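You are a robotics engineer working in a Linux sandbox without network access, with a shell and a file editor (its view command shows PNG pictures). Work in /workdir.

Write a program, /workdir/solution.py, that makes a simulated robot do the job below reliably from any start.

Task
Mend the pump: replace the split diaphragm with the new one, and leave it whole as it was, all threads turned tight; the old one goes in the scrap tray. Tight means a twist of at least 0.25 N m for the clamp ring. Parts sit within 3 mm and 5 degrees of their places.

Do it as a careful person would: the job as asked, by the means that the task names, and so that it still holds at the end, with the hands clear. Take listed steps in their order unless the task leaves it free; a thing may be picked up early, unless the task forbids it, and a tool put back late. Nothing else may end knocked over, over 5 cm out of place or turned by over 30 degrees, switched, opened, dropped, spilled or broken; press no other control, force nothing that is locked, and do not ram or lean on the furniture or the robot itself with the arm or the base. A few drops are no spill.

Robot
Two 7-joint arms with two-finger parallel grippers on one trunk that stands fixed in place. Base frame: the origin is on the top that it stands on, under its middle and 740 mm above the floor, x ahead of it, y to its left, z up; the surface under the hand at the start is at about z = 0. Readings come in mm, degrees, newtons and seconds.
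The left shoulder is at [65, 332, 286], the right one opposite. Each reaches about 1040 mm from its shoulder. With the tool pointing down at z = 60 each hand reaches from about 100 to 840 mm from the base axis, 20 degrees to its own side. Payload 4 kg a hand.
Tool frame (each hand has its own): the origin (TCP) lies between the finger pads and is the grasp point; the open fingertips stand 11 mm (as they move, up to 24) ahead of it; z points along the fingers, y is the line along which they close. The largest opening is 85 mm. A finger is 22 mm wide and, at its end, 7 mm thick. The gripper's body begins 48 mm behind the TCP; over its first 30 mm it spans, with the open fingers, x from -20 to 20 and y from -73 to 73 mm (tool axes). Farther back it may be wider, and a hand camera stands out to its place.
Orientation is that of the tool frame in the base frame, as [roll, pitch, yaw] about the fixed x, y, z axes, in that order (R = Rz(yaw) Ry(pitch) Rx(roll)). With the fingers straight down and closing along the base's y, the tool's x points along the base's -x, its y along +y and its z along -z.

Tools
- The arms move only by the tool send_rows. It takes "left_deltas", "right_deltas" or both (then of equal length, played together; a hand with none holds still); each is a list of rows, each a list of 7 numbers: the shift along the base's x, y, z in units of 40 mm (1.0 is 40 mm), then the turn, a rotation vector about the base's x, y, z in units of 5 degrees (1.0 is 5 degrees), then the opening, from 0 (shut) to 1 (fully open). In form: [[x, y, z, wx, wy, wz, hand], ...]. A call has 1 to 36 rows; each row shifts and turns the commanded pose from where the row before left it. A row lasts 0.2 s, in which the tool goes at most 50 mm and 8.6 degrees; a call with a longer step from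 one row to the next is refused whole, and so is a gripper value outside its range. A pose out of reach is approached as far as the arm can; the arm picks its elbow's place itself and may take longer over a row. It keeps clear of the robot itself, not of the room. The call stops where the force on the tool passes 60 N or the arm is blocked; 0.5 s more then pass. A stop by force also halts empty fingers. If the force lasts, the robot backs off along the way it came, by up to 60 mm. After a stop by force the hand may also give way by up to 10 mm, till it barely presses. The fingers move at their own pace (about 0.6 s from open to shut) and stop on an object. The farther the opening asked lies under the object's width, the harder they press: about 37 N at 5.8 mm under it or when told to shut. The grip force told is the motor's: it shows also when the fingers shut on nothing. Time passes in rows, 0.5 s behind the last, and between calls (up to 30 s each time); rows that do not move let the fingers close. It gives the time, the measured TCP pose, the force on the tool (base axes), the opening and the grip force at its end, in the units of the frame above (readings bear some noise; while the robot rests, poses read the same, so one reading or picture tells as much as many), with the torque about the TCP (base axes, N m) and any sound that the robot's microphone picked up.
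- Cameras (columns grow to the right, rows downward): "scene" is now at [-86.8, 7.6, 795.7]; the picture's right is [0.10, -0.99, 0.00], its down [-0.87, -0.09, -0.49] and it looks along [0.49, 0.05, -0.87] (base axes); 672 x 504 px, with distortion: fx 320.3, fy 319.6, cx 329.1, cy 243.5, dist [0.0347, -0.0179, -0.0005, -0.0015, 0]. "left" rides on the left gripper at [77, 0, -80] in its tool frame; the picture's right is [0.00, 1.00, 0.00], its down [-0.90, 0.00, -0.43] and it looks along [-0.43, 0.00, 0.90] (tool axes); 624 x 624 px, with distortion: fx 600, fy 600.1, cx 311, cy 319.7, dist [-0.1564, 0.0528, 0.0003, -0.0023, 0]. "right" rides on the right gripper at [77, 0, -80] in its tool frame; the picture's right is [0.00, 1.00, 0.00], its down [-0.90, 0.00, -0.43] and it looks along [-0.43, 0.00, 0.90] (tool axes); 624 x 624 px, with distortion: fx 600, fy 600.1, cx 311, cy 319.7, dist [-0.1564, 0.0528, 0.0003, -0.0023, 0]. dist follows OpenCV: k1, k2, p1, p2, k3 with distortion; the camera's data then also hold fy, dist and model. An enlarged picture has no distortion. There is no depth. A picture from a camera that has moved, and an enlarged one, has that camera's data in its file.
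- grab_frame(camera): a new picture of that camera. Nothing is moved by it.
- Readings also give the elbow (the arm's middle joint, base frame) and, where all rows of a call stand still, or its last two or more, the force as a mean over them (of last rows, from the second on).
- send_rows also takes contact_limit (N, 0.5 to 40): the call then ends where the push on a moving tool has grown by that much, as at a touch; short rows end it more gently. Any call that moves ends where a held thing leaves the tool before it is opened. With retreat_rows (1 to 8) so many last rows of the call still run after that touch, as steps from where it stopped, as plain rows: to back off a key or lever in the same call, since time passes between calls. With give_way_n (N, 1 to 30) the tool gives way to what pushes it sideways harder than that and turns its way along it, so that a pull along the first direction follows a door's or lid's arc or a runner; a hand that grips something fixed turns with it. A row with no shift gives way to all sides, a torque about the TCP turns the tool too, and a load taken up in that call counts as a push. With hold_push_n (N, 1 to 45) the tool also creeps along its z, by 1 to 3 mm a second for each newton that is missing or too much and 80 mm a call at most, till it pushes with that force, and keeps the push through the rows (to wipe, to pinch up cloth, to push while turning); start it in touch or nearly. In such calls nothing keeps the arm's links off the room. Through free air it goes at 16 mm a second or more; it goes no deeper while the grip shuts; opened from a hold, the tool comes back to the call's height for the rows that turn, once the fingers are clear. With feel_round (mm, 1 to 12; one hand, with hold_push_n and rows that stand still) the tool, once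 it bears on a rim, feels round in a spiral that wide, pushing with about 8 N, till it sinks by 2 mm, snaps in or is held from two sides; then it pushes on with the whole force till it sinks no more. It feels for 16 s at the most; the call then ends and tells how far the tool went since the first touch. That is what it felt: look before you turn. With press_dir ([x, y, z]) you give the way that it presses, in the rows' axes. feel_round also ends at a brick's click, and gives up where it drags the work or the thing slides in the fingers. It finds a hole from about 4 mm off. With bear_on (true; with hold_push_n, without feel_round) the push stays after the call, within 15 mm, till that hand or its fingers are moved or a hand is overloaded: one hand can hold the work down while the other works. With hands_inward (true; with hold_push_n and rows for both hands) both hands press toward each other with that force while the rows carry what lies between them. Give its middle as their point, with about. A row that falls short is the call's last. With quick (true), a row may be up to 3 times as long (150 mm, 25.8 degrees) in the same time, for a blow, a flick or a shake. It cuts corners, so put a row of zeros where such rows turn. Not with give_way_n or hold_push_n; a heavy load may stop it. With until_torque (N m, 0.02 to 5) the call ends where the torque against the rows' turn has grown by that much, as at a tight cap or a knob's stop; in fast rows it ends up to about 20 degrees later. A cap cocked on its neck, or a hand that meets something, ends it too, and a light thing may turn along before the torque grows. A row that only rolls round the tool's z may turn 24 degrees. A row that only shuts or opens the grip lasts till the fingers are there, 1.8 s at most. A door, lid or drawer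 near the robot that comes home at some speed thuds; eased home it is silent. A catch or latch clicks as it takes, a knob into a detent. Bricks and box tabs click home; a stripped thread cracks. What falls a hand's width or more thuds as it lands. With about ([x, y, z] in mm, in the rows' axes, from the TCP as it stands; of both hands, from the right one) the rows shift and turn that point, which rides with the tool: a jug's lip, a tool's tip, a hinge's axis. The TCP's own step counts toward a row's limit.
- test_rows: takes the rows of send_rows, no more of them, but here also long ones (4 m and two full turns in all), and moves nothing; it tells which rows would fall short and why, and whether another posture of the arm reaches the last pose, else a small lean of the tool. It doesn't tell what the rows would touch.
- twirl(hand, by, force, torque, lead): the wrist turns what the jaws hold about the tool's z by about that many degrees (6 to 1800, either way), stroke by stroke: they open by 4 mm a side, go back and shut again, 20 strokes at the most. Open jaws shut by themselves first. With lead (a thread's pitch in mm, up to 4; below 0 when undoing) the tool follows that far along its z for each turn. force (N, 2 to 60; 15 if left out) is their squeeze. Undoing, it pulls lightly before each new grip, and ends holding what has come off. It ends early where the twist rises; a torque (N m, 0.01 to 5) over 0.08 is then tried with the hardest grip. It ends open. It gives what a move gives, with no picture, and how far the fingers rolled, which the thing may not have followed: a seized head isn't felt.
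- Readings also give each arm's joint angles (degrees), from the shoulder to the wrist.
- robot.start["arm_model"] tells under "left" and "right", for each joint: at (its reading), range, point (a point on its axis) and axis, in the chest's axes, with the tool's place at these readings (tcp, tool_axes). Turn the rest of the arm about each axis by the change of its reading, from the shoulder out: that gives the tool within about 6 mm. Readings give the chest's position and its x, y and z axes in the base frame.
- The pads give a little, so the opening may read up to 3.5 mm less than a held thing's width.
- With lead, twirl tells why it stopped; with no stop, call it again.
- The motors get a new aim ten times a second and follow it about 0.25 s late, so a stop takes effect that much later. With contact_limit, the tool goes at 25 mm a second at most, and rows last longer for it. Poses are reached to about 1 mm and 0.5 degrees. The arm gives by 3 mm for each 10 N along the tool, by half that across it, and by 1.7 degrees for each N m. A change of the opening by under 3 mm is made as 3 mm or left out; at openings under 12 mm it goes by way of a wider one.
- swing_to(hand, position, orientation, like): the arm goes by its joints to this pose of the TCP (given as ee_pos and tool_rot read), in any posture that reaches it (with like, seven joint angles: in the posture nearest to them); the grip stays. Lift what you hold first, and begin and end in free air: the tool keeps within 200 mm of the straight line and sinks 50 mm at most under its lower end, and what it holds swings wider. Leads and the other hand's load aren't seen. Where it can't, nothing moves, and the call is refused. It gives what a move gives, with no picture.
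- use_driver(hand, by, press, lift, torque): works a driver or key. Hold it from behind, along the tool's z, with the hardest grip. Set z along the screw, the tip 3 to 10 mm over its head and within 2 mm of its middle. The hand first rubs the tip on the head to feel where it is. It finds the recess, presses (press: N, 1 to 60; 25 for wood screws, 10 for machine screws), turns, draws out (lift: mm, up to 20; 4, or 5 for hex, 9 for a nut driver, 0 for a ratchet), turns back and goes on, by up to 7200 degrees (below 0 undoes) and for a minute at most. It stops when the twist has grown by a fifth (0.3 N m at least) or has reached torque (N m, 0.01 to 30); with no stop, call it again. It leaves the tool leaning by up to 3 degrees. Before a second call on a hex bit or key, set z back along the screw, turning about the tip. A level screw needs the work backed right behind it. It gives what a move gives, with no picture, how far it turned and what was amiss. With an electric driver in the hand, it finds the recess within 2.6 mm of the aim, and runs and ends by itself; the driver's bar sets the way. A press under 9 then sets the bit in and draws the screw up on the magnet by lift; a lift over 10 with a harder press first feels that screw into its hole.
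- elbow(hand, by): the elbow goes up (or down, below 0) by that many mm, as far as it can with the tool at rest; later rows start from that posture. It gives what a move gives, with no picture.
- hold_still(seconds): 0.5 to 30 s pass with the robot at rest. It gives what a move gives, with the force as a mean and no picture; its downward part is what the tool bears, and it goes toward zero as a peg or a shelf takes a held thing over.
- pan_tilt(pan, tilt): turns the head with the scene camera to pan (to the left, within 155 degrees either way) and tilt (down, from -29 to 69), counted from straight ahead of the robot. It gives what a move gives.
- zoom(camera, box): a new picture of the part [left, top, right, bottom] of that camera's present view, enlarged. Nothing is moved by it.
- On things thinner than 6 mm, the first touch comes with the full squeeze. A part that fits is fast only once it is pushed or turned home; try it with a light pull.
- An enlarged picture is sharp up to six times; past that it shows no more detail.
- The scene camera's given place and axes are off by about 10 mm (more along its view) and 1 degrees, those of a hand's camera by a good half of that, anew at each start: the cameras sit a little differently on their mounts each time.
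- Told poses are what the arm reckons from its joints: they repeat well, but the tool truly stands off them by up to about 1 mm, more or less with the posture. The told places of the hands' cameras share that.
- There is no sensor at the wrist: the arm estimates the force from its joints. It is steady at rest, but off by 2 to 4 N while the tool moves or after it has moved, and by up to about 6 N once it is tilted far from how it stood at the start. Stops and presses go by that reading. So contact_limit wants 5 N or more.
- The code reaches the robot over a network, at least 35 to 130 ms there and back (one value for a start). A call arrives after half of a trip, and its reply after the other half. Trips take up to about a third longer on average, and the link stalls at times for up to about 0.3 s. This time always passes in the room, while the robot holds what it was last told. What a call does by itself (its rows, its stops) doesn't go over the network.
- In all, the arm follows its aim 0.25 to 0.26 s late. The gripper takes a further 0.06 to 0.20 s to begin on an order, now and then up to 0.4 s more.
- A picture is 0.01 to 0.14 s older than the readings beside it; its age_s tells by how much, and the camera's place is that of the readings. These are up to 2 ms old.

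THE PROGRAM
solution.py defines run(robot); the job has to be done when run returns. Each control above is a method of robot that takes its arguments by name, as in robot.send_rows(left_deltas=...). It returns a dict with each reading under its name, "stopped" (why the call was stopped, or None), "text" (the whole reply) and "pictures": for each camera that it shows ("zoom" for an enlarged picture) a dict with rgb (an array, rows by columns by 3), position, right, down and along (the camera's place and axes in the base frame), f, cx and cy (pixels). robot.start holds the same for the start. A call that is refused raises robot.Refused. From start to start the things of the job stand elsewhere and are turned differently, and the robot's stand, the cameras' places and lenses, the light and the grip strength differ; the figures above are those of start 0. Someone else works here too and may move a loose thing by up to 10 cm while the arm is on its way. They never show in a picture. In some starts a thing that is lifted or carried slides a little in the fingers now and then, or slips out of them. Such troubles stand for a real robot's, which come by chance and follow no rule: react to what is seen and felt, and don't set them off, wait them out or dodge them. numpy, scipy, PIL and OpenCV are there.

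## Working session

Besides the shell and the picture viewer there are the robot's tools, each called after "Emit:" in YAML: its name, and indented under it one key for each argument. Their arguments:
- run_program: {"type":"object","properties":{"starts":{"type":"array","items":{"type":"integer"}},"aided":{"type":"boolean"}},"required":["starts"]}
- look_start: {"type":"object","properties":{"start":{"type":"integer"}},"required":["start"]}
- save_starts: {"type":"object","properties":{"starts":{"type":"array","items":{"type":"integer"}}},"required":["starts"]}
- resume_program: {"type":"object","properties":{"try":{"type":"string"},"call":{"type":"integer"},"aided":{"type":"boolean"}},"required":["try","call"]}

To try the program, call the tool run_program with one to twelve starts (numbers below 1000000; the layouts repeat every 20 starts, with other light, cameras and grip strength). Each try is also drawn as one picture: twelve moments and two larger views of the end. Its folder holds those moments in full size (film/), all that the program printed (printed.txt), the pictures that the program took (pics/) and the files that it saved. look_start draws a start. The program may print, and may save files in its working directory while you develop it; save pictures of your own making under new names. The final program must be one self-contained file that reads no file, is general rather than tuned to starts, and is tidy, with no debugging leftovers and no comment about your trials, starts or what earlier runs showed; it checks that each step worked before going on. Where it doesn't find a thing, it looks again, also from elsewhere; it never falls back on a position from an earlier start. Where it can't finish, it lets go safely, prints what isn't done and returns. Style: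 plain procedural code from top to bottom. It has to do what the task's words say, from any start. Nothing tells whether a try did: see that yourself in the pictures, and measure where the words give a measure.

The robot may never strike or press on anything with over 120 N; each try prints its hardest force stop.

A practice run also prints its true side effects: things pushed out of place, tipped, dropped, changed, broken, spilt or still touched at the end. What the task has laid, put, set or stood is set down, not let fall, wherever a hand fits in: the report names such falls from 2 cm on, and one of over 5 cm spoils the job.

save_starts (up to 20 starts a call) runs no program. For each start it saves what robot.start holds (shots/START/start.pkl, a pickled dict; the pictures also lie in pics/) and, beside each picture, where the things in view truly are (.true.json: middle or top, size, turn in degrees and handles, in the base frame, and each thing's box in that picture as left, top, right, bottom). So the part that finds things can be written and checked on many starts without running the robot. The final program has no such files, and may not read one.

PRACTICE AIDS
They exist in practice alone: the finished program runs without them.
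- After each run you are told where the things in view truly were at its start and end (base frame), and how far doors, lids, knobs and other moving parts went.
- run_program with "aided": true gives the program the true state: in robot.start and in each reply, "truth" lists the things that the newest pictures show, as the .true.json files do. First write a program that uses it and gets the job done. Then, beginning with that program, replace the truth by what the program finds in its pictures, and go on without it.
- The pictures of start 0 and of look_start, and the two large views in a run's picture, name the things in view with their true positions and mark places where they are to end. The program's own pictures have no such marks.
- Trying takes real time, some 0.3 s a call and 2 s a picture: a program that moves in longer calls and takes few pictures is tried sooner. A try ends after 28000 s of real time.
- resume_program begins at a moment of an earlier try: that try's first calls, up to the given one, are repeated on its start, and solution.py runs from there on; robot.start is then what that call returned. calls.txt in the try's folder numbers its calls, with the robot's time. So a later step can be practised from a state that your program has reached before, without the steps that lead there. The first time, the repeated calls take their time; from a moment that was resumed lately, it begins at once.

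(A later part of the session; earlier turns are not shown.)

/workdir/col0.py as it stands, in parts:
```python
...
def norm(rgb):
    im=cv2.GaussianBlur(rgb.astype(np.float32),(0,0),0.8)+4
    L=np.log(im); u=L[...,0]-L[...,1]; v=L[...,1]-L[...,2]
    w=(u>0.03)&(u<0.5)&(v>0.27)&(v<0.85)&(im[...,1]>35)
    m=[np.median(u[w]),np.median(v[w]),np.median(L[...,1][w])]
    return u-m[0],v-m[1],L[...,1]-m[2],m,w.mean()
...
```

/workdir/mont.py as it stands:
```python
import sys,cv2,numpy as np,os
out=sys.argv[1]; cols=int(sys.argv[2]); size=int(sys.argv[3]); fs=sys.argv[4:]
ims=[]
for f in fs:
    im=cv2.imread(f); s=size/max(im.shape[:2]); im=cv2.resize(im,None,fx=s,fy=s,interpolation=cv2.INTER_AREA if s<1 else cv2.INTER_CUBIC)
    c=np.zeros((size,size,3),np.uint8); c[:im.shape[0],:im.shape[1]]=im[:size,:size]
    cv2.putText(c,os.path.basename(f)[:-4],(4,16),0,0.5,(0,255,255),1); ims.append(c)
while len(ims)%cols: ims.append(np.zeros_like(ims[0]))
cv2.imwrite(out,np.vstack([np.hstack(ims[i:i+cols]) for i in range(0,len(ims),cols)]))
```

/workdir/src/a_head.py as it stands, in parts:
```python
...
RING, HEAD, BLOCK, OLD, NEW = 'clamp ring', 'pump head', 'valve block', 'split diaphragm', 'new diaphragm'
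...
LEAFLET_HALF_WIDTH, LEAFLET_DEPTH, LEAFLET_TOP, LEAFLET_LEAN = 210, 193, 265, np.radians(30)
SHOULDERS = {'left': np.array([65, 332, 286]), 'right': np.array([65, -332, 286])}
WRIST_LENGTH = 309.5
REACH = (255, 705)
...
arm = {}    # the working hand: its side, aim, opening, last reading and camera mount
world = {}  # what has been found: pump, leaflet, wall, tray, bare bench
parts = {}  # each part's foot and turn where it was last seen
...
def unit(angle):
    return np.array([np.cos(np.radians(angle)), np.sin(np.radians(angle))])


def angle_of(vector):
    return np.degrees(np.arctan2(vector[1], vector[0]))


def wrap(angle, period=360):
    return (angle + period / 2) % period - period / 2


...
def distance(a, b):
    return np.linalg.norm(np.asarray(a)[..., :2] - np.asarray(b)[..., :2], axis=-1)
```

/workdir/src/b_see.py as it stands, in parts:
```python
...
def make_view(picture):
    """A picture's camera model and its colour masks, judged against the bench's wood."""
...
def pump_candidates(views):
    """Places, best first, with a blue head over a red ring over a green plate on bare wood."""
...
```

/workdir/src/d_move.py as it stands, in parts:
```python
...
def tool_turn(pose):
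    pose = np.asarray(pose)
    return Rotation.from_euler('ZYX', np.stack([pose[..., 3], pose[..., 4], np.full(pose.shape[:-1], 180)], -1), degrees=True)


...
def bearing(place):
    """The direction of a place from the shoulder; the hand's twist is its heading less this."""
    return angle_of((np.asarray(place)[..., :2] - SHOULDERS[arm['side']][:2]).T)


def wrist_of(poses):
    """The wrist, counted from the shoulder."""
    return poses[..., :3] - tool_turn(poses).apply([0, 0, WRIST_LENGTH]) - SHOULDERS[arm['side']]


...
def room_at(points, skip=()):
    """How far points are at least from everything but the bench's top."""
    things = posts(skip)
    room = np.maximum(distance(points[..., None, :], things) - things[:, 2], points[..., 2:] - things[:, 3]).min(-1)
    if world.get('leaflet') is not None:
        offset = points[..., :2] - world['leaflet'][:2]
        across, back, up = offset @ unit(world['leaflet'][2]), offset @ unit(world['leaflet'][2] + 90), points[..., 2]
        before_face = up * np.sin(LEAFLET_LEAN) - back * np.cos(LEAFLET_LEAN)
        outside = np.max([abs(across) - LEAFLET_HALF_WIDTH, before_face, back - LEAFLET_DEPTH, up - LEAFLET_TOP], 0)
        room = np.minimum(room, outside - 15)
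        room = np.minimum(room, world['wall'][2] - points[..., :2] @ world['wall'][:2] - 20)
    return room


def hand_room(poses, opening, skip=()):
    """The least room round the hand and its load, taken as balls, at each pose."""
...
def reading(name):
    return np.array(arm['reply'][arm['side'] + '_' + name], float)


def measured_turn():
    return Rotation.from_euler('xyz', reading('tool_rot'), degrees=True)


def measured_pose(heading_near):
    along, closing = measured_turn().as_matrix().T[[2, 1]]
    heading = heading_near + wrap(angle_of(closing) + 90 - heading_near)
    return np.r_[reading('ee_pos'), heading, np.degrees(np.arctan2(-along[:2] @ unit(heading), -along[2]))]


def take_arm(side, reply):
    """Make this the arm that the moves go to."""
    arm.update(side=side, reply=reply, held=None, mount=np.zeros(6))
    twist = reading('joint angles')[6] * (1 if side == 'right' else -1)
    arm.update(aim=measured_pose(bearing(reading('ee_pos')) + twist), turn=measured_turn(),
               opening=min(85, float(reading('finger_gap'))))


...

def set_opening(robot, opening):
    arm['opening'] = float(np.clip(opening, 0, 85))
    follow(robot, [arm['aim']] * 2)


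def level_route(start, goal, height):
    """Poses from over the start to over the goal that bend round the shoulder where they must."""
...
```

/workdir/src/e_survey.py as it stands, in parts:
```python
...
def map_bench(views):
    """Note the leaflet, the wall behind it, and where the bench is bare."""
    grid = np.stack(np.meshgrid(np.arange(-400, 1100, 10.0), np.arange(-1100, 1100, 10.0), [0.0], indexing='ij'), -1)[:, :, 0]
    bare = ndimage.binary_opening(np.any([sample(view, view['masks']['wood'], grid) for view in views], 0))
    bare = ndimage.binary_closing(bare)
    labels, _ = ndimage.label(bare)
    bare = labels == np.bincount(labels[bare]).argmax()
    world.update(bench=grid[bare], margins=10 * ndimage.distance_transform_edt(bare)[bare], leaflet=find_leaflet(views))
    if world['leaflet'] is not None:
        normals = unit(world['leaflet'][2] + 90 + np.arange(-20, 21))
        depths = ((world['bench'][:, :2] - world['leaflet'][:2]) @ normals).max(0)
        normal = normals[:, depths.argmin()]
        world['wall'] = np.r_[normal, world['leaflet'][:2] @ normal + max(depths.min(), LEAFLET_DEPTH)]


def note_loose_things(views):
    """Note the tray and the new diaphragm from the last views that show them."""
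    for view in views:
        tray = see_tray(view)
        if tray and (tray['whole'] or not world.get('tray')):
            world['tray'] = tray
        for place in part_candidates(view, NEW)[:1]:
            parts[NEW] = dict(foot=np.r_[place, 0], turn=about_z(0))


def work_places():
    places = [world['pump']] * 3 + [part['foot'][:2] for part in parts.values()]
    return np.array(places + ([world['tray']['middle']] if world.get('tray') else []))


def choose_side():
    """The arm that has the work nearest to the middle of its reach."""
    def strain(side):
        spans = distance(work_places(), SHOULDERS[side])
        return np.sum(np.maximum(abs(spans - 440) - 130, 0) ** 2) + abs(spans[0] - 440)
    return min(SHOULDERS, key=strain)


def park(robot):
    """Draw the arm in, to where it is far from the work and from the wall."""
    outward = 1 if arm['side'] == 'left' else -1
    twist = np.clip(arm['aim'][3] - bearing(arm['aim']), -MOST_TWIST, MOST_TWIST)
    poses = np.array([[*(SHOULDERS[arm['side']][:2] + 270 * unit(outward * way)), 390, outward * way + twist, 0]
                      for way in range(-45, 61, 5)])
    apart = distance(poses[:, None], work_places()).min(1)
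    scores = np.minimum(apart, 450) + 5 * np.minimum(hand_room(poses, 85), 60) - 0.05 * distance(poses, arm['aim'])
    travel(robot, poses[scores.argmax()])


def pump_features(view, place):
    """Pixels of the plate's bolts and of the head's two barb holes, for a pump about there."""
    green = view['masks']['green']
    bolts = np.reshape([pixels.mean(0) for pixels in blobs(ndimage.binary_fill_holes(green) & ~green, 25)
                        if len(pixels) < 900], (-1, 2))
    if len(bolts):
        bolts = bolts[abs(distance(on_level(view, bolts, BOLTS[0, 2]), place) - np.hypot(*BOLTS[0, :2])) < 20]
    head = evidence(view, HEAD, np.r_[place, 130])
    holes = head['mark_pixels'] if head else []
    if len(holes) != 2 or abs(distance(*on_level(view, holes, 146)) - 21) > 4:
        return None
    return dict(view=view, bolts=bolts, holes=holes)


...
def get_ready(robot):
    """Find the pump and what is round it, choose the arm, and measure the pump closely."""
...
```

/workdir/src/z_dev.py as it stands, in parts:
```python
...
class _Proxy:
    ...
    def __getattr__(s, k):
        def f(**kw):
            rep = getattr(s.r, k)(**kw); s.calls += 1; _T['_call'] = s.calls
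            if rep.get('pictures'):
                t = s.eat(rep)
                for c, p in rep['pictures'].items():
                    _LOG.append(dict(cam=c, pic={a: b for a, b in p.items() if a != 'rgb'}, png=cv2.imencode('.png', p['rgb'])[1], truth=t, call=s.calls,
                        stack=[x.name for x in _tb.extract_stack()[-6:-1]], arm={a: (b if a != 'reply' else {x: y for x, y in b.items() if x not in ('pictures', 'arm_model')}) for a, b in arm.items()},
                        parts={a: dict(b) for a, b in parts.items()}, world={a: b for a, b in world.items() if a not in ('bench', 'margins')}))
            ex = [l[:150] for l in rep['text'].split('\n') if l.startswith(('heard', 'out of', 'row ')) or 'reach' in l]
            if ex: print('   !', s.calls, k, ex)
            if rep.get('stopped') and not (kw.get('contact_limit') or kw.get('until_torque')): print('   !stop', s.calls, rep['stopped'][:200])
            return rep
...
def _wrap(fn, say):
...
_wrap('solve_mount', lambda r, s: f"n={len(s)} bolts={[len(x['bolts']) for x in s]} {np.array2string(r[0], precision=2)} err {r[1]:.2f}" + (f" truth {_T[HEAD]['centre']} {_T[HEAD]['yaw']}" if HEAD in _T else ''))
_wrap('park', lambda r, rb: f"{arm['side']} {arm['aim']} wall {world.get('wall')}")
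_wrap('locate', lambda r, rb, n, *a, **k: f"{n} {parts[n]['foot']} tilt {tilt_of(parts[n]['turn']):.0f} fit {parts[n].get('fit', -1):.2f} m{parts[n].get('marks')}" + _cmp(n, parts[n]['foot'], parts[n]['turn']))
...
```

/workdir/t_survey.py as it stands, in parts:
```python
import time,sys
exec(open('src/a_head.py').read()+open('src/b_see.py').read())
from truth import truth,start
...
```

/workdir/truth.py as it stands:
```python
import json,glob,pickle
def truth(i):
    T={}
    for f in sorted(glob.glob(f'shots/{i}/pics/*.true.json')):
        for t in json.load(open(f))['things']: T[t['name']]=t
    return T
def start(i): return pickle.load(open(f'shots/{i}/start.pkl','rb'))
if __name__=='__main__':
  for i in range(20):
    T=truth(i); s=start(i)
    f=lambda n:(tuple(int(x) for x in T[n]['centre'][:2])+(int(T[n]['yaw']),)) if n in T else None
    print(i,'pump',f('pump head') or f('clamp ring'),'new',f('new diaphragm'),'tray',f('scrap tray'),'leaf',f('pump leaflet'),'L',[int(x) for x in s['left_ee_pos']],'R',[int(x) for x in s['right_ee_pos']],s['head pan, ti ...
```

Emit:
run_program:
  starts: [4,6,13,10]
  aided: true

```text
start 4: the program ran to its end; ended at 33 s after 15 calls; force stops 0; side effects: none; picture: runs/011_start4/film.png
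truly, at the start (base frame, mm): new diaphragm middle [257.0, -627.0, 10.0], turned 109.0 degrees; pump head middle [220.0, -500.0, 123.0], turned -90.0 degrees; clamp ring middle [220.0, -500.0, 101.0], turned -90.0 degrees; scrap tray inside top [250.0, -230.0, 4.0], turned -90.0 degrees; scrap tray middle [250.0, -230.0, 13.0], turned -90.0 degrees
truly, at the end (base frame, mm): new diaphragm middle [257.0, -627.0, 10.0], turned 109.0 degrees; pump head middle [220.0, -500.0, 123.0], turned -90.0 degrees; clamp ring middle [220.0, -500.0, 101.0], turned -90.0 degrees; scrap tray inside top [250.0, -230.0, 4.0], turned -90.0 degrees; pump leaflet middle [485.0, -568.0, 133.0], turned -93.0 degrees; scrap tray middle [250.0, -230.0, 13.0], turned -90.0 degrees; fuse block middle [275.0, 338.0, 9.0], turned -90.0 degrees
[1|-1] park left [ 318.7  239.7  390.  -153.1    0. ] wall [  1.   -0.  648.9]
[15|6] solve_mount n=7 bolts=[4, 2, 3, 4, 3, 3, 3] [  -2.89   -0.89  -10.98    0.13   -0.78    0.09  220.52 -499.7    90.09] err 0.15 truth [220.0, -500.0, 123.0] -90.0
{'middle': array([ 235.6, -212.5]), 'angle': 89.20538330078125, 'whole': np.True_} [ 255.7 -626.     0. ] [ 363.2 -559.8  273.4] [  1.   -0.  648.9]
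calls 15 pics 7 clock 33.0 real 27

start 6: the program ran to its end; ended at 31 s after 15 calls; force stops 0; side effects: none; picture: runs/011_start6/film.png
truly, at the start (base frame, mm): new diaphragm middle [627.0, 425.0, 10.0], turned 64.0 degrees; pump head middle [481.0, 509.0, 123.0], turned 45.0 degrees; clamp ring middle [481.0, 509.0, 101.0], turned 45.0 degrees; scrap tray inside top [269.0, 339.0, 4.0], turned 45.0 degrees; pump leaflet middle [405.0, 688.0, 133.0], turned 48.0 degrees; scrap tray middle [269.0, 339.0, 13.0], turned 45.0 degrees
truly, at the end (base frame, mm): new diaphragm middle [627.0, 425.0, 10.0], turned 64.0 degrees; pump head middle [481.0, 509.0, 123.0], turned 45.0 degrees; clamp ring middle [481.0, 509.0, 101.0], turned 45.0 degrees; scrap tray inside top [269.0, 339.0, 4.0], turned 45.0 degrees; pump leaflet middle [405.0, 688.0, 133.0], turned 48.0 degrees; scrap tray middle [269.0, 339.0, 13.0], turned 45.0 degrees
[1|-1] park right [ 255.9 -141.1  390.   173.7    0. ] wall [ -0.5   0.9 622.7]
[15|6] solve_mount n=7 bolts=[3, 3, 2, 3, 3, 3, 3] [  -3.57   -0.79   -0.25   -0.09    0.11    0.46  482.93  508.76 -135.04] err 0.20 truth [481.0, 509.0, 123.0] 45.0
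{'middle': array([255.2, 330.8]), 'angle': 44.436222076416016, 'whole': np.True_} [627.  426.9   0. ] [480.7 630.6  47.3] [ -0.5   0.9 645.2]
calls 15 pics 7 clock 31.3 real 28

start 13: the program ran to its end; ended at 8 s after 2 calls; force stops 0; side effects: none; picture: runs/011_start13/film.png
truly, at the start (base frame, mm): new diaphragm middle [370.0, -355.0, 10.0], turned 75.0 degrees; pump head middle [368.0, -198.0, 123.0], turned -45.0 degrees; clamp ring middle [368.0, -198.0, 101.0], turned -45.0 degrees; scrap tray inside top [198.0, 14.0, 4.0], turned -45.0 degrees; pump leaflet middle [534.0, -135.0, 133.0], turned -45.0 degrees; scrap tray middle [198.0, 14.0, 13.0], turned -45.0 degrees
truly, at the end (base frame, mm): new diaphragm middle [370.0, -355.0, 10.0], turned 75.0 degrees; pump head middle [368.0, -198.0, 123.0], turned -45.0 degrees; clamp ring middle [368.0, -198.0, 101.0], turned -45.0 degrees; scrap tray inside top [198.0, 14.0, 4.0], turned -45.0 degrees; pump leaflet middle [534.0, -135.0, 133.0], turned -45.0 degrees
   !stop 1 stopped in row 35 (left hand): the arm was blocked (hand on something outside); the commanded pose is now the measured one
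Traceback (most recent call last):
  File "solution.py", line 808, in run
    try: _run(p)
         ~~~~^^^
  File "solution.py", line 751, in run
    get_ready(robot)
    ~~~~~~~~~^^^^^^^
  File "solution.py", line 736, in get_ready
    park(robot)
    ~~~~^^^^^^^
  File "solution.py", line 791, in new
    r = old(*a, **k)
  File "solution.py", line 640, in park
    travel(robot, poses[scores.argmax()])
    ~~~~~~^^^^^^^^^^^^^^^^^^^^^^^^^^^^^^^
  File "solution.py", line 552, in travel
    raise GiveUp('the arm was stopped on its way: ' + stopped)
<run_path>.GiveUp: the arm was stopped on its way: stopped in row 35 (left hand): the arm was blocked (hand on something outside); the commanded pose is now the measured one
calls 2 pics 0 clock 8.4 real 5

start 10: the program ran to its end; ended at 15 s after 4 calls; force stops 0; side effects: none; picture: runs/011_start10/film.png
truly, at the start (base frame, mm): new diaphragm middle [240.0, -89.0, 10.0], turned 113.0 degrees; pump head middle [270.0, 50.0, 123.0], turned -90.0 degrees; clamp ring middle [270.0, 50.0, 101.0], turned -90.0 degrees; scrap tray inside top [300.0, 320.0, 4.0], turned -90.0 degrees; pump leaflet middle [498.0, 152.0, 133.0], turned -83.0 degrees; scrap tray middle [300.0, 320.0, 13.0], turned -90.0 degrees
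truly, at the end (base frame, mm): new diaphragm middle [240.0, -89.0, 10.0], turned 113.0 degrees; pump head middle [270.0, 50.0, 123.0], turned -90.0 degrees; clamp ring middle [270.0, 50.0, 101.0], turned -90.0 degrees; scrap tray inside top [300.0, 320.0, 4.0], turned -90.0 degrees; pump leaflet middle [498.0, 152.0, 133.0], turned -83.0 degrees; scrap tray middle [300.0, 320.0, 13.0], turned -90.0 degrees
[1|-1] park right [ 238.6 -538.8  390.    85.     0. ] wall [  1.  -0. 690.]
   ! 4 send_rows ['left hand out of reach, approached as far as the arm can: row 14 (row 14: joint 1 at its end (1 is at the shoulder); short by 12.0 mm and 1.0 degrees)']
Traceback (most recent call last):
  File "solution.py", line 808, in run
    try: _run(p)
         ~~~~^^^
  File "solution.py", line 751, in run
    get_ready(robot)
    ~~~~~~~~~^^^^^^^
  File "solution.py", line 738, in get_ready
    close_views = measure_pump(robot)
  File "solution.py", line 700, in measure_pump
    travel(robot, np.r_[place, height, heading, 0], least_height=0 if views else 310)
    ~~~~~~^^^^^^^^^^^^^^^^^^^^^^^^^^^^^^^^^^^^^^^^^^^^^^^^^^^^^^^^^^^^^^^^^^^^^^^^^^^
  File "solution.py", line 552, in travel
    raise GiveUp('the arm was stopped on its way: ' + stopped)
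<run_path>.GiveUp: the arm was stopped on its way: fell short
calls 4 pics 1 clock 14.9 real 10
```

View /workdir/runs/011_start13/film.png

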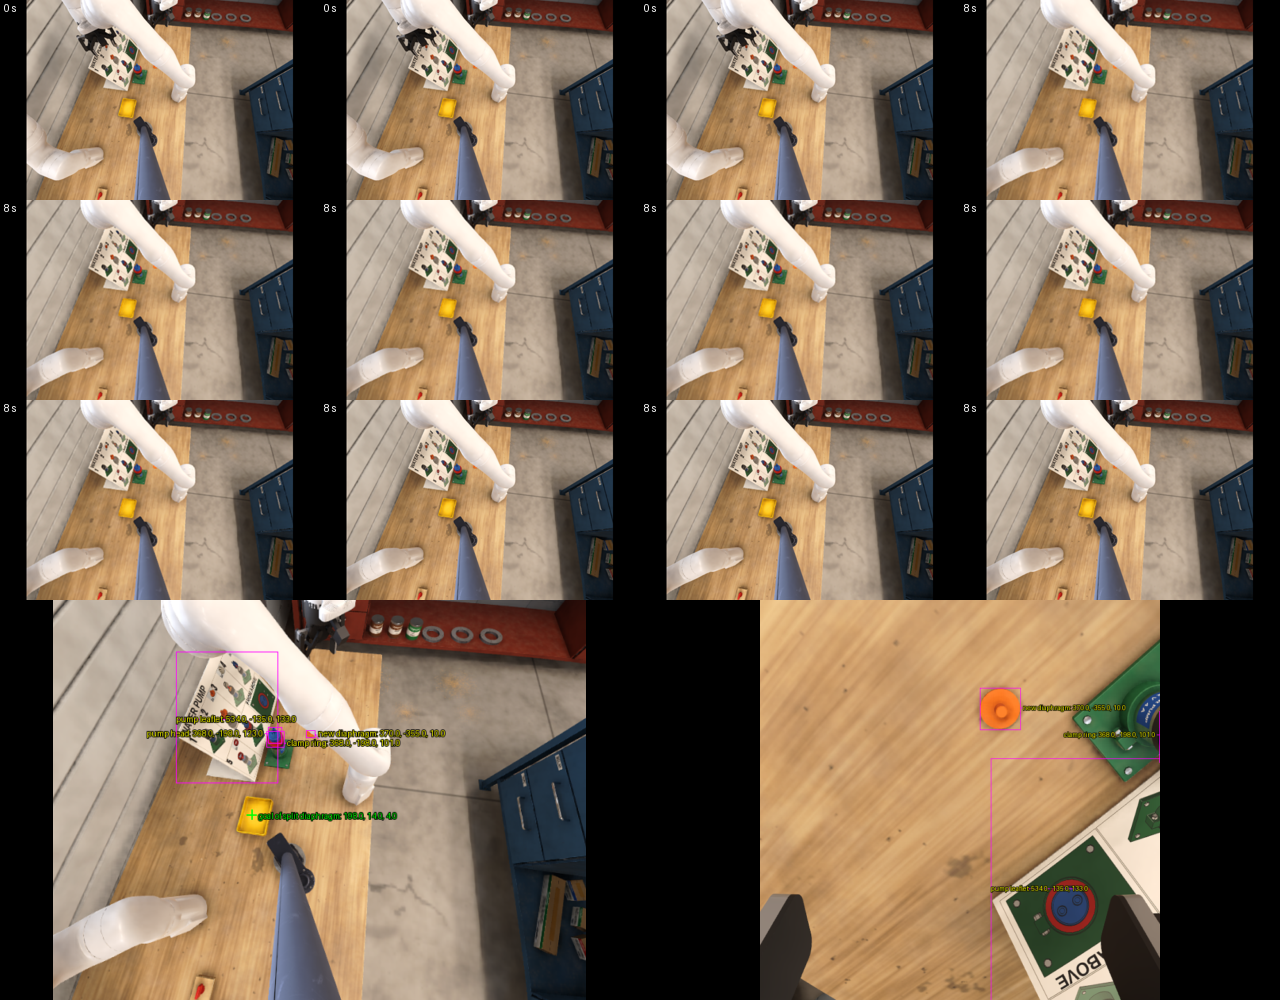

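```bash
cd /workdir && cut -c1-260 runs/011_start10/calls.txt; python3 -c "
import pickle
from truth import start
for i in (10,4,6):
  s=start(i); print(i,s['left_joint angles'],s['right_joint angles'])
  for e in pickle.load(open(f'runs/011_start{i}/log.pkl','rb')):
    a=e['arm']; h=a['side']; print('  ',h,a['aim'].round(),a['reply'][h+'_joint angles'],a['reply'][h+'_elbow'])
for i in range(20):
  s=start(i); print(i,s['left_joint angles'],s['right_joint angles'],s['left_tool_rot'][2],s['right_tool_rot'][2])
"
```

```text
1 7.3 s send_rows
2 11.2 s send_rows
3 11.3 s grab_frame
4 14.9 s send_rows
10 [103.6, -28.7, 62.9, 100.6, 25.6, 93.1, 137.8] [44.4, 17.8, 0.3, 77.8, -0.1, 84.4, 135.9]
   left [ 278.   42.  260. -191.    0.] [175.4, -21.7, 106.9, 105.9, 22.3, 69.0, 115.5] [210.1, 328.0, 678.9]
4 [46.2, 37.3, 0.1, 48.1, -0.1, 94.5, 133.8] [-92.6, 4.9, -22.2, 82.5, 1.8, 92.9, -109.4]
   right [ 241. -497.  260. -181.    0.] [-81.9, -5.1, -35.0, 119.7, -3.4, 64.7, -132.9] [48.2, -290.1, 705.0]
   right [ 255. -509.  215. -116.    0.] [-72.7, 2.3, -30.6, 123.3, 1.5, 54.8, -74.3] [58.1, -345.1, 706.0]
   right [ 178. -490.  250.  -46.    0.] [-74.9, -11.6, -16.2, 127.2, -3.8, 64.0, 15.1] [32.1, -248.2, 698.0]
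   right [ 248. -511.  205.   24.    0.] [-59.6, 2.0, -15.6, 125.7, 0.7, 52.4, 67.9] [61.9, -344.0, 706.0]
   right [ 193. -519.  240.   89.    0.] [-65.4, -5.6, -9.0, 125.1, -1.2, 60.5, 146.5] [37.0, -293.8, 703.8]
   right [ 224. -494.  175.   44.    0.] [-62.1, 1.5, -17.0, 133.3, 0.8, 45.0, 89.1] [58.9, -341.1, 705.7]
   right [ 224. -494.  175. -136.    0.] [-52.8, 1.4, -7.7, 133.6, 0.6, 45.0, -90.9] [61.1, -341.0, 706.0]
6 [-2.8, 12.3, 36.8, 86.3, -7.6, 83.7, -140.1] [51.7, 26.1, 1.5, 73.7, -0.7, 80.3, 130.0]
   left [484. 489. 260. 157.   0.] [-0.3, 23.0, 29.6, 88.9, -11.7, 71.2, -125.8] [226.9, 336.8, 672.0]
   left [449. 510. 215.  93.   0.] [-12.6, 21.4, 17.0, 98.4, -7.0, 61.1, -61.3] [211.0, 368.9, 677.1]
   left [463. 470. 250.  23.   0.] [-17.3, 19.0, 2.8, 94.1, -1.0, 66.8, -3.0] [190.2, 376.0, 682.9]
   left [476. 483. 205. -47.   0.] [-27.7, 24.4, -10.5, 95.6, 4.9, 60.6, 62.5] [210.9, 414.9, 669.2]
   left [ 521.  524.  240. -112.    0.] [-37.5, 31.1, -24.4, 80.0, 13.0, 71.7, 123.8] [227.0, 466.0, 647.0]
   left [483. 512. 175. -67.   0.] [-32.6, 29.1, -13.7, 94.8, 7.7, 57.2, 83.0] [228.0, 444.1, 654.0]
   left [483. 512. 175. 113.   0.] [-2.2, 29.9, 31.7, 96.4, -18.0, 58.6, -73.4] [272.2, 344.0, 649.0]
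0 [69.4, -16.1, 50.7, 97.4, 12.4, 93.0, 160.8] [44.7, 20.6, -1.5, 82.1, 0.4, 77.2, 133.9] 180.0 -179.9
1 [47.5, 37.3, 3.1, 48.5, -1.8, 94.2, 134.8] [22.3, 10.8, 59.3, 78.8, -9.2, 95.4, -144.7] -179.9 179.7
2 [40.6, 31.2, -1.1, 54.2, 0.5, 94.6, 138.5] [7.5, 9.0, 37.6, 84.3, -5.4, 88.5, -150.2] -180.0 -180.0
3 [32.4, 31.1, -16.1, 52.5, 8.3, 97.4, 134.8] [23.5, 10.9, 60.9, 80.1, -9.5, 94.5, -143.9] -180.0 179.9
4 [46.2, 37.3, 0.1, 48.1, -0.1, 94.5, 133.8] [-92.6, 4.9, -22.2, 82.5, 1.8, 92.9, -109.4] -179.9 -179.9
5 [27.5, 40.4, -15.7, 41.6, 10.2, 98.9, 141.9] [52.0, 18.1, 92.5, 100.0, -18.3, 81.2, -136.5] -179.9 -180.0
6 [-2.8, 12.3, 36.8, 86.3, -7.6, 83.7, -140.1] [51.7, 26.1, 1.5, 73.7, -0.7, 80.3, 130.0] 179.9 -179.8
7 [45.6, 37.4, -1.4, 47.5, 0.9, 95.1, 133.3] [-12.3, 0.7, 10.7, 86.0, -0.1, 93.2, -157.3] -180.0 179.7
8 [26.3, 39.3, -16.1, 47.4, 10.1, 94.2, 141.9] [118.0, -33.2, 66.3, 95.8, 30.5, 97.8, 129.0] -179.9 -179.9
9 [26.8, 40.7, -17.9, 45.7, 11.5, 94.9, 140.4] [26.4, 18.2, 59.8, 82.6, -15.6, 88.1, -147.3] -180.0 -179.9
10 [103.6, -28.7, 62.9, 100.6, 25.6, 93.1, 137.8] [44.4, 17.8, 0.3, 77.8, -0.1, 84.4, 135.9] 179.8 180.0
11 [27.9, 23.9, -11.2, 62.5, 4.5, 93.9, 142.2] [85.0, -16.0, 45.1, 95.4, 11.3, 95.8, 140.1] -179.9 -180.0
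12 [134.1, -36.0, 75.6, 93.0, 35.0, 95.8, 122.4] [10.2, 5.7, -25.8, 83.6, 2.4, 91.4, 144.1] -179.9 -180.0
13 [52.1, 27.5, -0.4, 57.4, 0.2, 95.0, 127.6] [-131.3, -40.4, -66.8, 100.4, -36.8, 96.5, -114.1] -180.0 -179.9
14 [27.5, 39.1, -12.9, 45.1, 8.1, 96.6, 143.2] [23.0, 14.4, 54.6, 89.2, -11.8, 82.6, -147.7] -180.0 -180.0
15 [35.6, 42.3, 0.0, 39.7, 0.0, 98.0, 144.3] [-21.3, 16.9, 21.0, 81.8, -6.0, 82.3, -137.7] -179.9 180.0
16 [42.3, 31.1, 2.8, 52.5, -1.4, 96.4, 139.9] [7.4, 9.4, 37.5, 91.7, -5.9, 80.7, -149.3] -180.0 -180.0
17 [42.6, 12.4, 3.6, 76.3, -0.7, 91.3, 140.8] [103.6, -32.7, 57.3, 97.8, 27.4, 100.1, 134.2] -179.9 180.0
18 [34.5, 44.6, -7.4, 35.3, 5.3, 100.3, 141.1] [31.8, 19.2, 68.4, 89.1, -17.9, 83.9, -142.6] -180.0 180.0
19 [27.1, 38.6, -12.8, 43.4, 8.1, 98.6, 143.9] [111.8, -37.5, 59.7, 102.2, 32.1, 97.7, 126.7] -179.9 -179.9
```

```bash
cd /workdir && cat > t3.py <<'E'
exec(''.join(open(f'src/{f}.py').read() for f in ('a_head','b_see','c_fit','d_move','e_survey')))
from truth import truth,start
np.set_printoptions(precision=1,suppress=True,linewidth=200)
def follow(robot,corners,**k):
    c=np.array(corners); print('   route z',c[0,2],'goal',c[-1],'az',round(bearing(c[-1])),'room',hand_room(c,85).min().round(),'max n.p',(c[:,:2]@world['wall'][:2]).max().round())
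for i in range(20):
    world.clear(); parts.clear(); arm.clear()
    s=start(i); T=truth(i); o=T.get('pump head') or T['clamp ring']; n=unit(o['yaw']+90)
    views=[make_view(s['pictures'][c]) for c in ('scene','left','right')]
    world['pump']=pump_candidates(views)[0]; map_bench(views); note_loose_things(views); side=choose_side()
    w=world['wall']
    print(i,side,'wall angle err',round(wrap(angle_of(w[:2])-o['yaw']-90)),'behind pump',round(w[2]-w[:2]@o['centre'][:2]),'n.p',w[2].round(),end='')
    take_arm('left' if side=='right' else 'right',s); park(None)
E
python3 t3.py
```

```text
0 left wall angle err -5 behind pump 405 n.p 715.0   route z 390.0 goal [ 200.  -565.8  390.    73.5    0. ] az -60 room 135.0 max n.p 375.0
1 right wall angle err -1 behind pump 414 n.p 540.0   route z 390.0 goal [ 318.7  239.7  390.  -153.1    0. ] az -20 room 69.0 max n.p 395.0
2 right wall angle err -1 behind pump 439 n.p 514.0   route z 390.0 goal [ 309.7  217.9  390.  -163.2    0. ] az -25 room 65.0 max n.p 374.0
3 left wall angle err 0 behind pump 430 n.p 700.0   route z 411.8 goal [ 200.  -565.8  390.  -205.     0. ] az -60 room 136.0 max n.p 399.0
4 right wall angle err -1 behind pump 424 n.p 649.0   route z 390.0 goal [ 318.7  239.7  390.  -153.1    0. ] az -20 room 120.0 max n.p 454.0
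5 right wall angle err -7 behind pump 406 n.p 565.0   route z 390.0 goal [ 325.8  262.1  390.  -160.     0. ] az -15 room 54.0 max n.p 435.0
6 left wall angle err -16 behind pump 415 n.p 623.0   route z 390.0 goal [ 255.9 -141.1  390.   173.7    0. ] az 45 room 122.0 max n.p -135.0
7 right wall angle err -1 behind pump 450 n.p 579.0   route z 390.0 goal [ 330.9  285.1  390.  -143.2    0. ] az -10 room 68.0 max n.p 436.0
8 left wall angle err 0 behind pump 420 n.p 690.0   route z 390.0 goal [ 200.  -565.8  390.    85.     0. ] az -60 room 165.0 max n.p 365.0
9 left wall angle err 2 behind pump 413 n.p 678.0   route z 390.0 goal [ 200.  -565.8  390.  -205.     0. ] az -60 room 165.0 max n.p 438.0
10 left wall angle err 0 behind pump 420 n.p 690.0   route z 390.0 goal [ 238.6 -538.8  390.    85.     0. ] az -50 room 165.0 max n.p 376.0
11 left wall angle err 0 behind pump 420 n.p 640.0   route z 415.5 goal [ 200.  -565.8  390.    85.     0. ] az -60 room 169.0 max n.p 313.0
12 right wall angle err 0 behind pump 425 n.p 645.0   route z 390.0 goal [200.  565.8 390.  -85.    0. ] az 60 room 165.0 max n.p 401.0
13 right wall angle err -18 behind pump 373 n.p 611.0   route z 390.0 goal [238.6 538.8 390.  -77.    0. ] az 50 room 61.0 max n.p 463.0
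14 right wall angle err 1 behind pump 459 n.p 725.0   route z 390.0 goal [200.  565.8 390.  -85.    0. ] az 60 room 85.0 max n.p 543.0
15 right wall angle err -1 behind pump 422 n.p 497.0   route z 390.0 goal [ 298.8  197.   390.  -173.8    0. ] az -30 room 41.0 max n.p 375.0
16 right wall angle err 0 behind pump 416 n.p 533.0   route z 390.0 goal [ 318.7  239.7  390.  -158.3    0. ] az -20 room 63.0 max n.p 395.0
17 left wall angle err 0 behind pump 415 n.p 684.0   route z 391.4 goal [ 200.  -565.8  390.    85.     0. ] az -60 room 166.0 max n.p 330.0
18 right wall angle err -2 behind pump 422 n.p 556.0   route z 390.0 goal [ 325.8  262.1  390.  -157.7    0. ] az -15 room 64.0 max n.p 417.0
19 left wall angle err -1 behind pump 465 n.p 687.0   route z 390.0 goal [ 200.  -565.8  390.    85.     0. ] az -60 room 165.0 max n.p 347.0
```

```bash
cd /workdir && ls runs/011_start13/film; python3 mont.py v/a.png 2 670 shots/13/pics/000_scene.png shots/2/pics/000_scene.png shots/4/pics/000_scene.png shots/19/pics/000_scene.png
```

```text
00_0s.png
01_0s.png
02_0s.png
03_8s.png
04_8s.png
05_8s.png
06_8s.png
07_8s.png
08_8s.png
09_8s.png
10_8s.png
11_8s.png
```

```bash
cd /workdir && python3 - <<'E'
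import re
s=open('src/e_survey.py').read()
old=s[s.index("    if world['leaflet'] is not None:\n        normals"):s.index("def note_loose_things")]
new='''    if world['leaflet'] is not None:
        normals = unit(world['leaflet'][2] + 90 + np.arange(-25, 26, 5))
        reach = (world['bench'][:, :2] @ normals).max(0)
        world['wall'] = (normals, np.maximum(reach, world['leaflet'][:2] @ normals + LEAFLET_DEPTH))


'''
s=s.replace(old,new); open('src/e_survey.py','w').write(s)
s=open('src/d_move.py').read()
s=s.replace("""        room = np.minimum(room, outside - 15)
        room = np.minimum(room, world['wall'][2] - points[..., :2] @ world['wall'][:2] - 20)
""","""        normals, limits = world['wall']
        room = np.min([room, outside - 15, (limits - points[..., :2] @ normals).min(-1) - 20], 0)
"""); open('src/d_move.py','w').write(s)
E
cat > fk.py <<'E'
import numpy as np
from scipy.spatial.transform import Rotation
def fk(m,q):
    R=np.eye(3); t=np.zeros(3); pts=[]
    for a,p,ax,x in zip(m['at'],m['point'],m['axis'],q):
        p=np.array(p); pts.append(R@p+t+[0,0,285.7])
        r=Rotation.from_rotvec(np.radians(x-a)*np.array(ax)).as_matrix(); t=t+R@(p-r@p); R=R@r
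    return R@m['tcp']+t+[0,0,285.7], R@np.array(m['tool_axes']).T, pts
E
cat > t4.py <<'E'
exec(''.join(open(f'src/{f}.py').read() for f in ('a_head','b_see','c_fit','d_move','e_survey')))
from truth import truth,start
from fk import fk
np.set_printoptions(precision=0,suppress=True,linewidth=200)
def planar(pose):
    w=wrist_of(pose); s=-1 if arm['side']=='left' else 1; r=np.linalg.norm(w); U,F=420.8,314.3
    j4=180-np.degrees(np.arccos((U*U+F*F-r*r)/(2*U*F))); j2=np.degrees(np.arctan2(np.linalg.norm(w[:2]),w[2])-np.arccos((U*U+r*r-F*F)/(2*U*r)))
    return np.array([s*bearing(pose),j2,0,j4,0,180-j2-j4,s*(pose[3]-bearing(pose))])
def travel(robot,goal,**k):
    m=s['arm_model'][arm['side']]; q1=planar(goal); q0=np.array(m['at'])
    P=[fk(m,q) for q in np.linspace(q0,q1,21)]; X=np.array([p[0] for p in P]); d=X[-1]-X[0]; u=np.clip((X-X[0])@d/(d@d),0,1)
    dev=np.linalg.norm(X-X[0]-u[:,None]*d,axis=1).max()
    print('  |',arm['side'],'az',round(bearing(goal)),'end err',np.linalg.norm(X[-1]-goal[:3]).round(),'dev',dev.round(),'minz',X[:,2].min().round(),'room',room_at(X).min().round(),'tilt',np.degrees(np.arccos(-min(-p[1][2,2] for p in P)*-1)).round(),end='')
for i in range(20):
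    world.clear(); parts.clear(); arm.clear()
    s=start(i)
    views=[make_view(s['pictures'][c]) for c in ('scene','left','right')]
    world['pump']=pump_candidates(views)[0]; map_bench(views); note_loose_things(views); side=choose_side()
    print(i,end='')
    take_arm('left' if side=='right' else 'right',s); park(None)
    take_arm(side,s); b=bearing(world['pump']); travel(None,np.r_[world['pump'],330,b+np.sign(arm['aim'][3]-bearing(arm['aim']))*135,0]); print()
E
python3 t4.py
```

```text
0  | right az -60 end err 5.0 dev 159.0 minz 300.0 room 67.0 tilt 0.0  | left az -45 end err 7.0 dev 23.0 minz 330.0 room 198.0 tilt 4.0
1  | left az -15 end err 6.0 dev 54.0 minz 334.0 room 83.0 tilt 0.0  | right az 16 end err 6.0 dev 27.0 minz 330.0 room 230.0 tilt 2.0
2  | left az -25 end err 6.0 dev 30.0 minz 362.0 room 82.0 tilt 0.0  | right az 22 end err 6.0 dev 30.0 minz 330.0 room 230.0 tilt 2.0
3  | right az -60 end err 5.0 dev 27.0 minz 390.0 room 161.0 tilt 4.0  | left az -66 end err 7.0 dev 14.0 minz 330.0 room 165.0 tilt 0.0
4  | left az -20 end err 6.0 dev 48.0 minz 336.0 room 189.0 tilt 0.0  | right az -46 end err 5.0 dev 18.0 minz 330.0 room 157.0 tilt 2.0
5  | left az -15 end err 6.0 dev 40.0 minz 348.0 room 68.0 tilt 3.0  | right az 37 end err 6.0 dev 47.0 minz 299.0 room 199.0 tilt 7.0
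6  | right az 45 end err 7.0 dev 17.0 minz 301.0 room 203.0 tilt 0.0  | left az 22 end err 5.0 dev 3.0 minz 330.0 room 158.0 tilt 1.0
7  | left az -10 end err 6.0 dev 60.0 minz 339.0 room 118.0 tilt 0.0  | right az 10 end err 6.0 dev 18.0 minz 330.0 room 230.0 tilt 0.0
8  | right az -60 end err 5.0 dev 52.0 minz 377.0 room 197.0 tilt 8.0  | left az -68 end err 7.0 dev 28.0 minz 327.0 room 78.0 tilt 1.0
9  | right az -60 end err 5.0 dev 39.0 minz 360.0 room 193.0 tilt 6.0  | left az -69 end err 7.0 dev 29.0 minz 325.0 room 45.0 tilt 1.0
10  | right az -50 end err 5.0 dev 126.0 minz 346.0 room 165.0 tilt 0.0  | left az -56 end err 7.0 dev 52.0 minz 330.0 room 181.0 tilt 9.0
11  | right az -60 end err 5.0 dev 58.0 minz 390.0 room 197.0 tilt 2.0  | left az -71 end err 7.0 dev 26.0 minz 330.0 room 101.0 tilt 0.0
12  | left az 60 end err 5.0 dev 73.0 minz 357.0 room 175.0 tilt 10.0  | right az 66 end err 7.0 dev 16.0 minz 330.0 room 134.0 tilt 0.0
13  | left az -20 end err 6.0 dev 41.0 minz 377.0 room 112.0 tilt 0.0  | right az 24 end err 6.0 dev 89.0 minz 325.0 room 203.0 tilt 12.0
14  | left az 60 end err 5.0 dev 169.0 minz 340.0 room 75.0 tilt 2.0  | right az 38 end err 7.0 dev 47.0 minz 329.0 room 158.0 tilt 4.0
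15  | left az -25 end err 6.0 dev 41.0 minz 331.0 room 51.0 tilt 0.0  | right az 10 end err 6.0 dev 37.0 minz 330.0 room 230.0 tilt 1.0
16  | left az -20 end err 6.0 dev 34.0 minz 372.0 room 112.0 tilt 0.0  | right az 13 end err 6.0 dev 19.0 minz 330.0 room 230.0 tilt 0.0
17  | right az -60 end err 5.0 dev 40.0 minz 390.0 room 196.0 tilt 7.0  | left az -69 end err 7.0 dev 23.0 minz 330.0 room 181.0 tilt 0.0
18  | left az -20 end err 6.0 dev 48.0 minz 334.0 room 54.0 tilt 1.0  | right az 32 end err 7.0 dev 37.0 minz 317.0 room 217.0 tilt 5.0
19  | right az -60 end err 5.0 dev 48.0 minz 358.0 room 194.0 tilt 8.0  | left az -70 end err 7.0 dev 36.0 minz 330.0 room 74.0 tilt 1.0
```

```bash
cd /workdir && python3 - <<'E'
s=open('src/d_move.py').read()
s=s.replace('''def set_opening(robot, opening):''','''def untwist_arm(robot):
    """Bring the elbow into the upright plane through shoulder and hand, far from the joints' ends."""
    pose = np.r_[arm['aim'][:2], max(arm['aim'][2], 330), arm['aim'][3], 0]
    twist = np.clip(pose[3] - bearing(pose), -135, 135)
    pose[3] = bearing(pose) + twist
    wrist = wrist_of(pose)
    span = np.linalg.norm(wrist)
    if abs(reading('joint angles')[2]) < 30 or span > REACH[1]:
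        return
    follow(robot, [np.r_[pose[:3], arm['aim'][3], 0]])
    elbow = np.degrees(np.arccos((span ** 2 - UPPER_ARM ** 2 - FOREARM ** 2) / (2 * UPPER_ARM * FOREARM)))
    shoulder = np.degrees(np.arccos(wrist[2] / span) - np.arcsin(FOREARM / span * np.sin(np.radians(elbow))))
    sign = 1 if arm['side'] == 'right' else -1
    like = [sign * bearing(pose), shoulder, 0, elbow, 0, 180 - shoulder - elbow, sign * twist]
    try:
        arm['reply'] = robot.swing_to(hand=arm['side'], position=pose[:3].tolist(), like=np.array(like).tolist(),
                                      orientation=tool_turn(pose).as_euler('xyz', degrees=True).tolist())
    except robot.Refused:
        return
    arm.update(aim=measured_pose(pose[3]), turn=measured_turn())


def set_opening(robot, opening):''')
open('src/d_move.py','w').write(s)
s=open('src/a_head.py').read()
s=s.replace("WRIST_LENGTH = 309.5","UPPER_ARM, FOREARM, WRIST_LENGTH = 420.8, 314.3, 309.5")
open('src/a_head.py','w').write(s)
s=open('src/e_survey.py').read()
old=s[s.index('def park(robot):'):s.index('def pump_features')]
new='''def park(robot):
    """Draw the arm in, to where it is far from the work and from the wall."""
    outward = 1 if arm['side'] == 'left' else -1
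    twist = np.clip(arm['aim'][3] - bearing(arm['aim']), -135, 135)
    poses = np.array([[*(SHOULDERS[arm['side']][:2] + 270 * unit(outward * way)), 390, outward * way + twist, 0]
                      for way in range(-45, 46, 5)])
    apart = distance(poses[:, None], work_places()).min(1)
    room = np.array([hand_room(level_route(arm['aim'], pose, 390)[1:], 85).min() for pose in poses])
    scores = np.minimum(apart, 420) + 5 * np.minimum(room, 60) - 0.05 * distance(poses, arm['aim'])
    travel(robot, poses[scores.argmax()])


'''
s=s.replace(old,new)
s=s.replace("""        park(robot)
        take_arm(side, arm['reply'])
""","""        untwist_arm(robot)
        park(robot)
        take_arm(side, arm['reply'])
        untwist_arm(robot)
""")
open('src/e_survey.py','w').write(s)
s=open('src/z_dev.py').read()
s=s.replace("""f"{arm['side']} {arm['aim']} wall {world.get('wall')}")""","""f"{arm['side']} {arm['aim']} j {reading('joint angles')}")
_wrap('untwist_arm', lambda r, rb: f"{arm['side']} {arm['aim']} j {reading('joint angles')}")""")
s=s.replace("""            rep = getattr(s.r, k)(**kw); s.calls""","""            try: rep = getattr(s.r, k)(**kw)
            except s.Refused as e: print('   !refused', k, str(e)[:300]); raise
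            s.calls""")
open('src/z_dev.py','w').write(s)
E
cat > src/x_cal.py <<'E'
def run(robot):
    get_ready(robot)
    print(world['tray'], parts.get(NEW,{}).get('foot'), world['leaflet'], reading('joint angles'))
E
cat > build.sh <<'E'
#!/bin/sh
# usage: build.sh job_file [dev]
cd /workdir/src && cat a_head.py b_see.py c_fit.py d_move.py e_survey.py "$@" > ../solution.py && python3 -m py_compile ../solution.py && wc -l ../solution.py
E
chmod +x build.sh; ./build.sh x_cal.py z_dev.py
```

```text
838 ../solution.py
```

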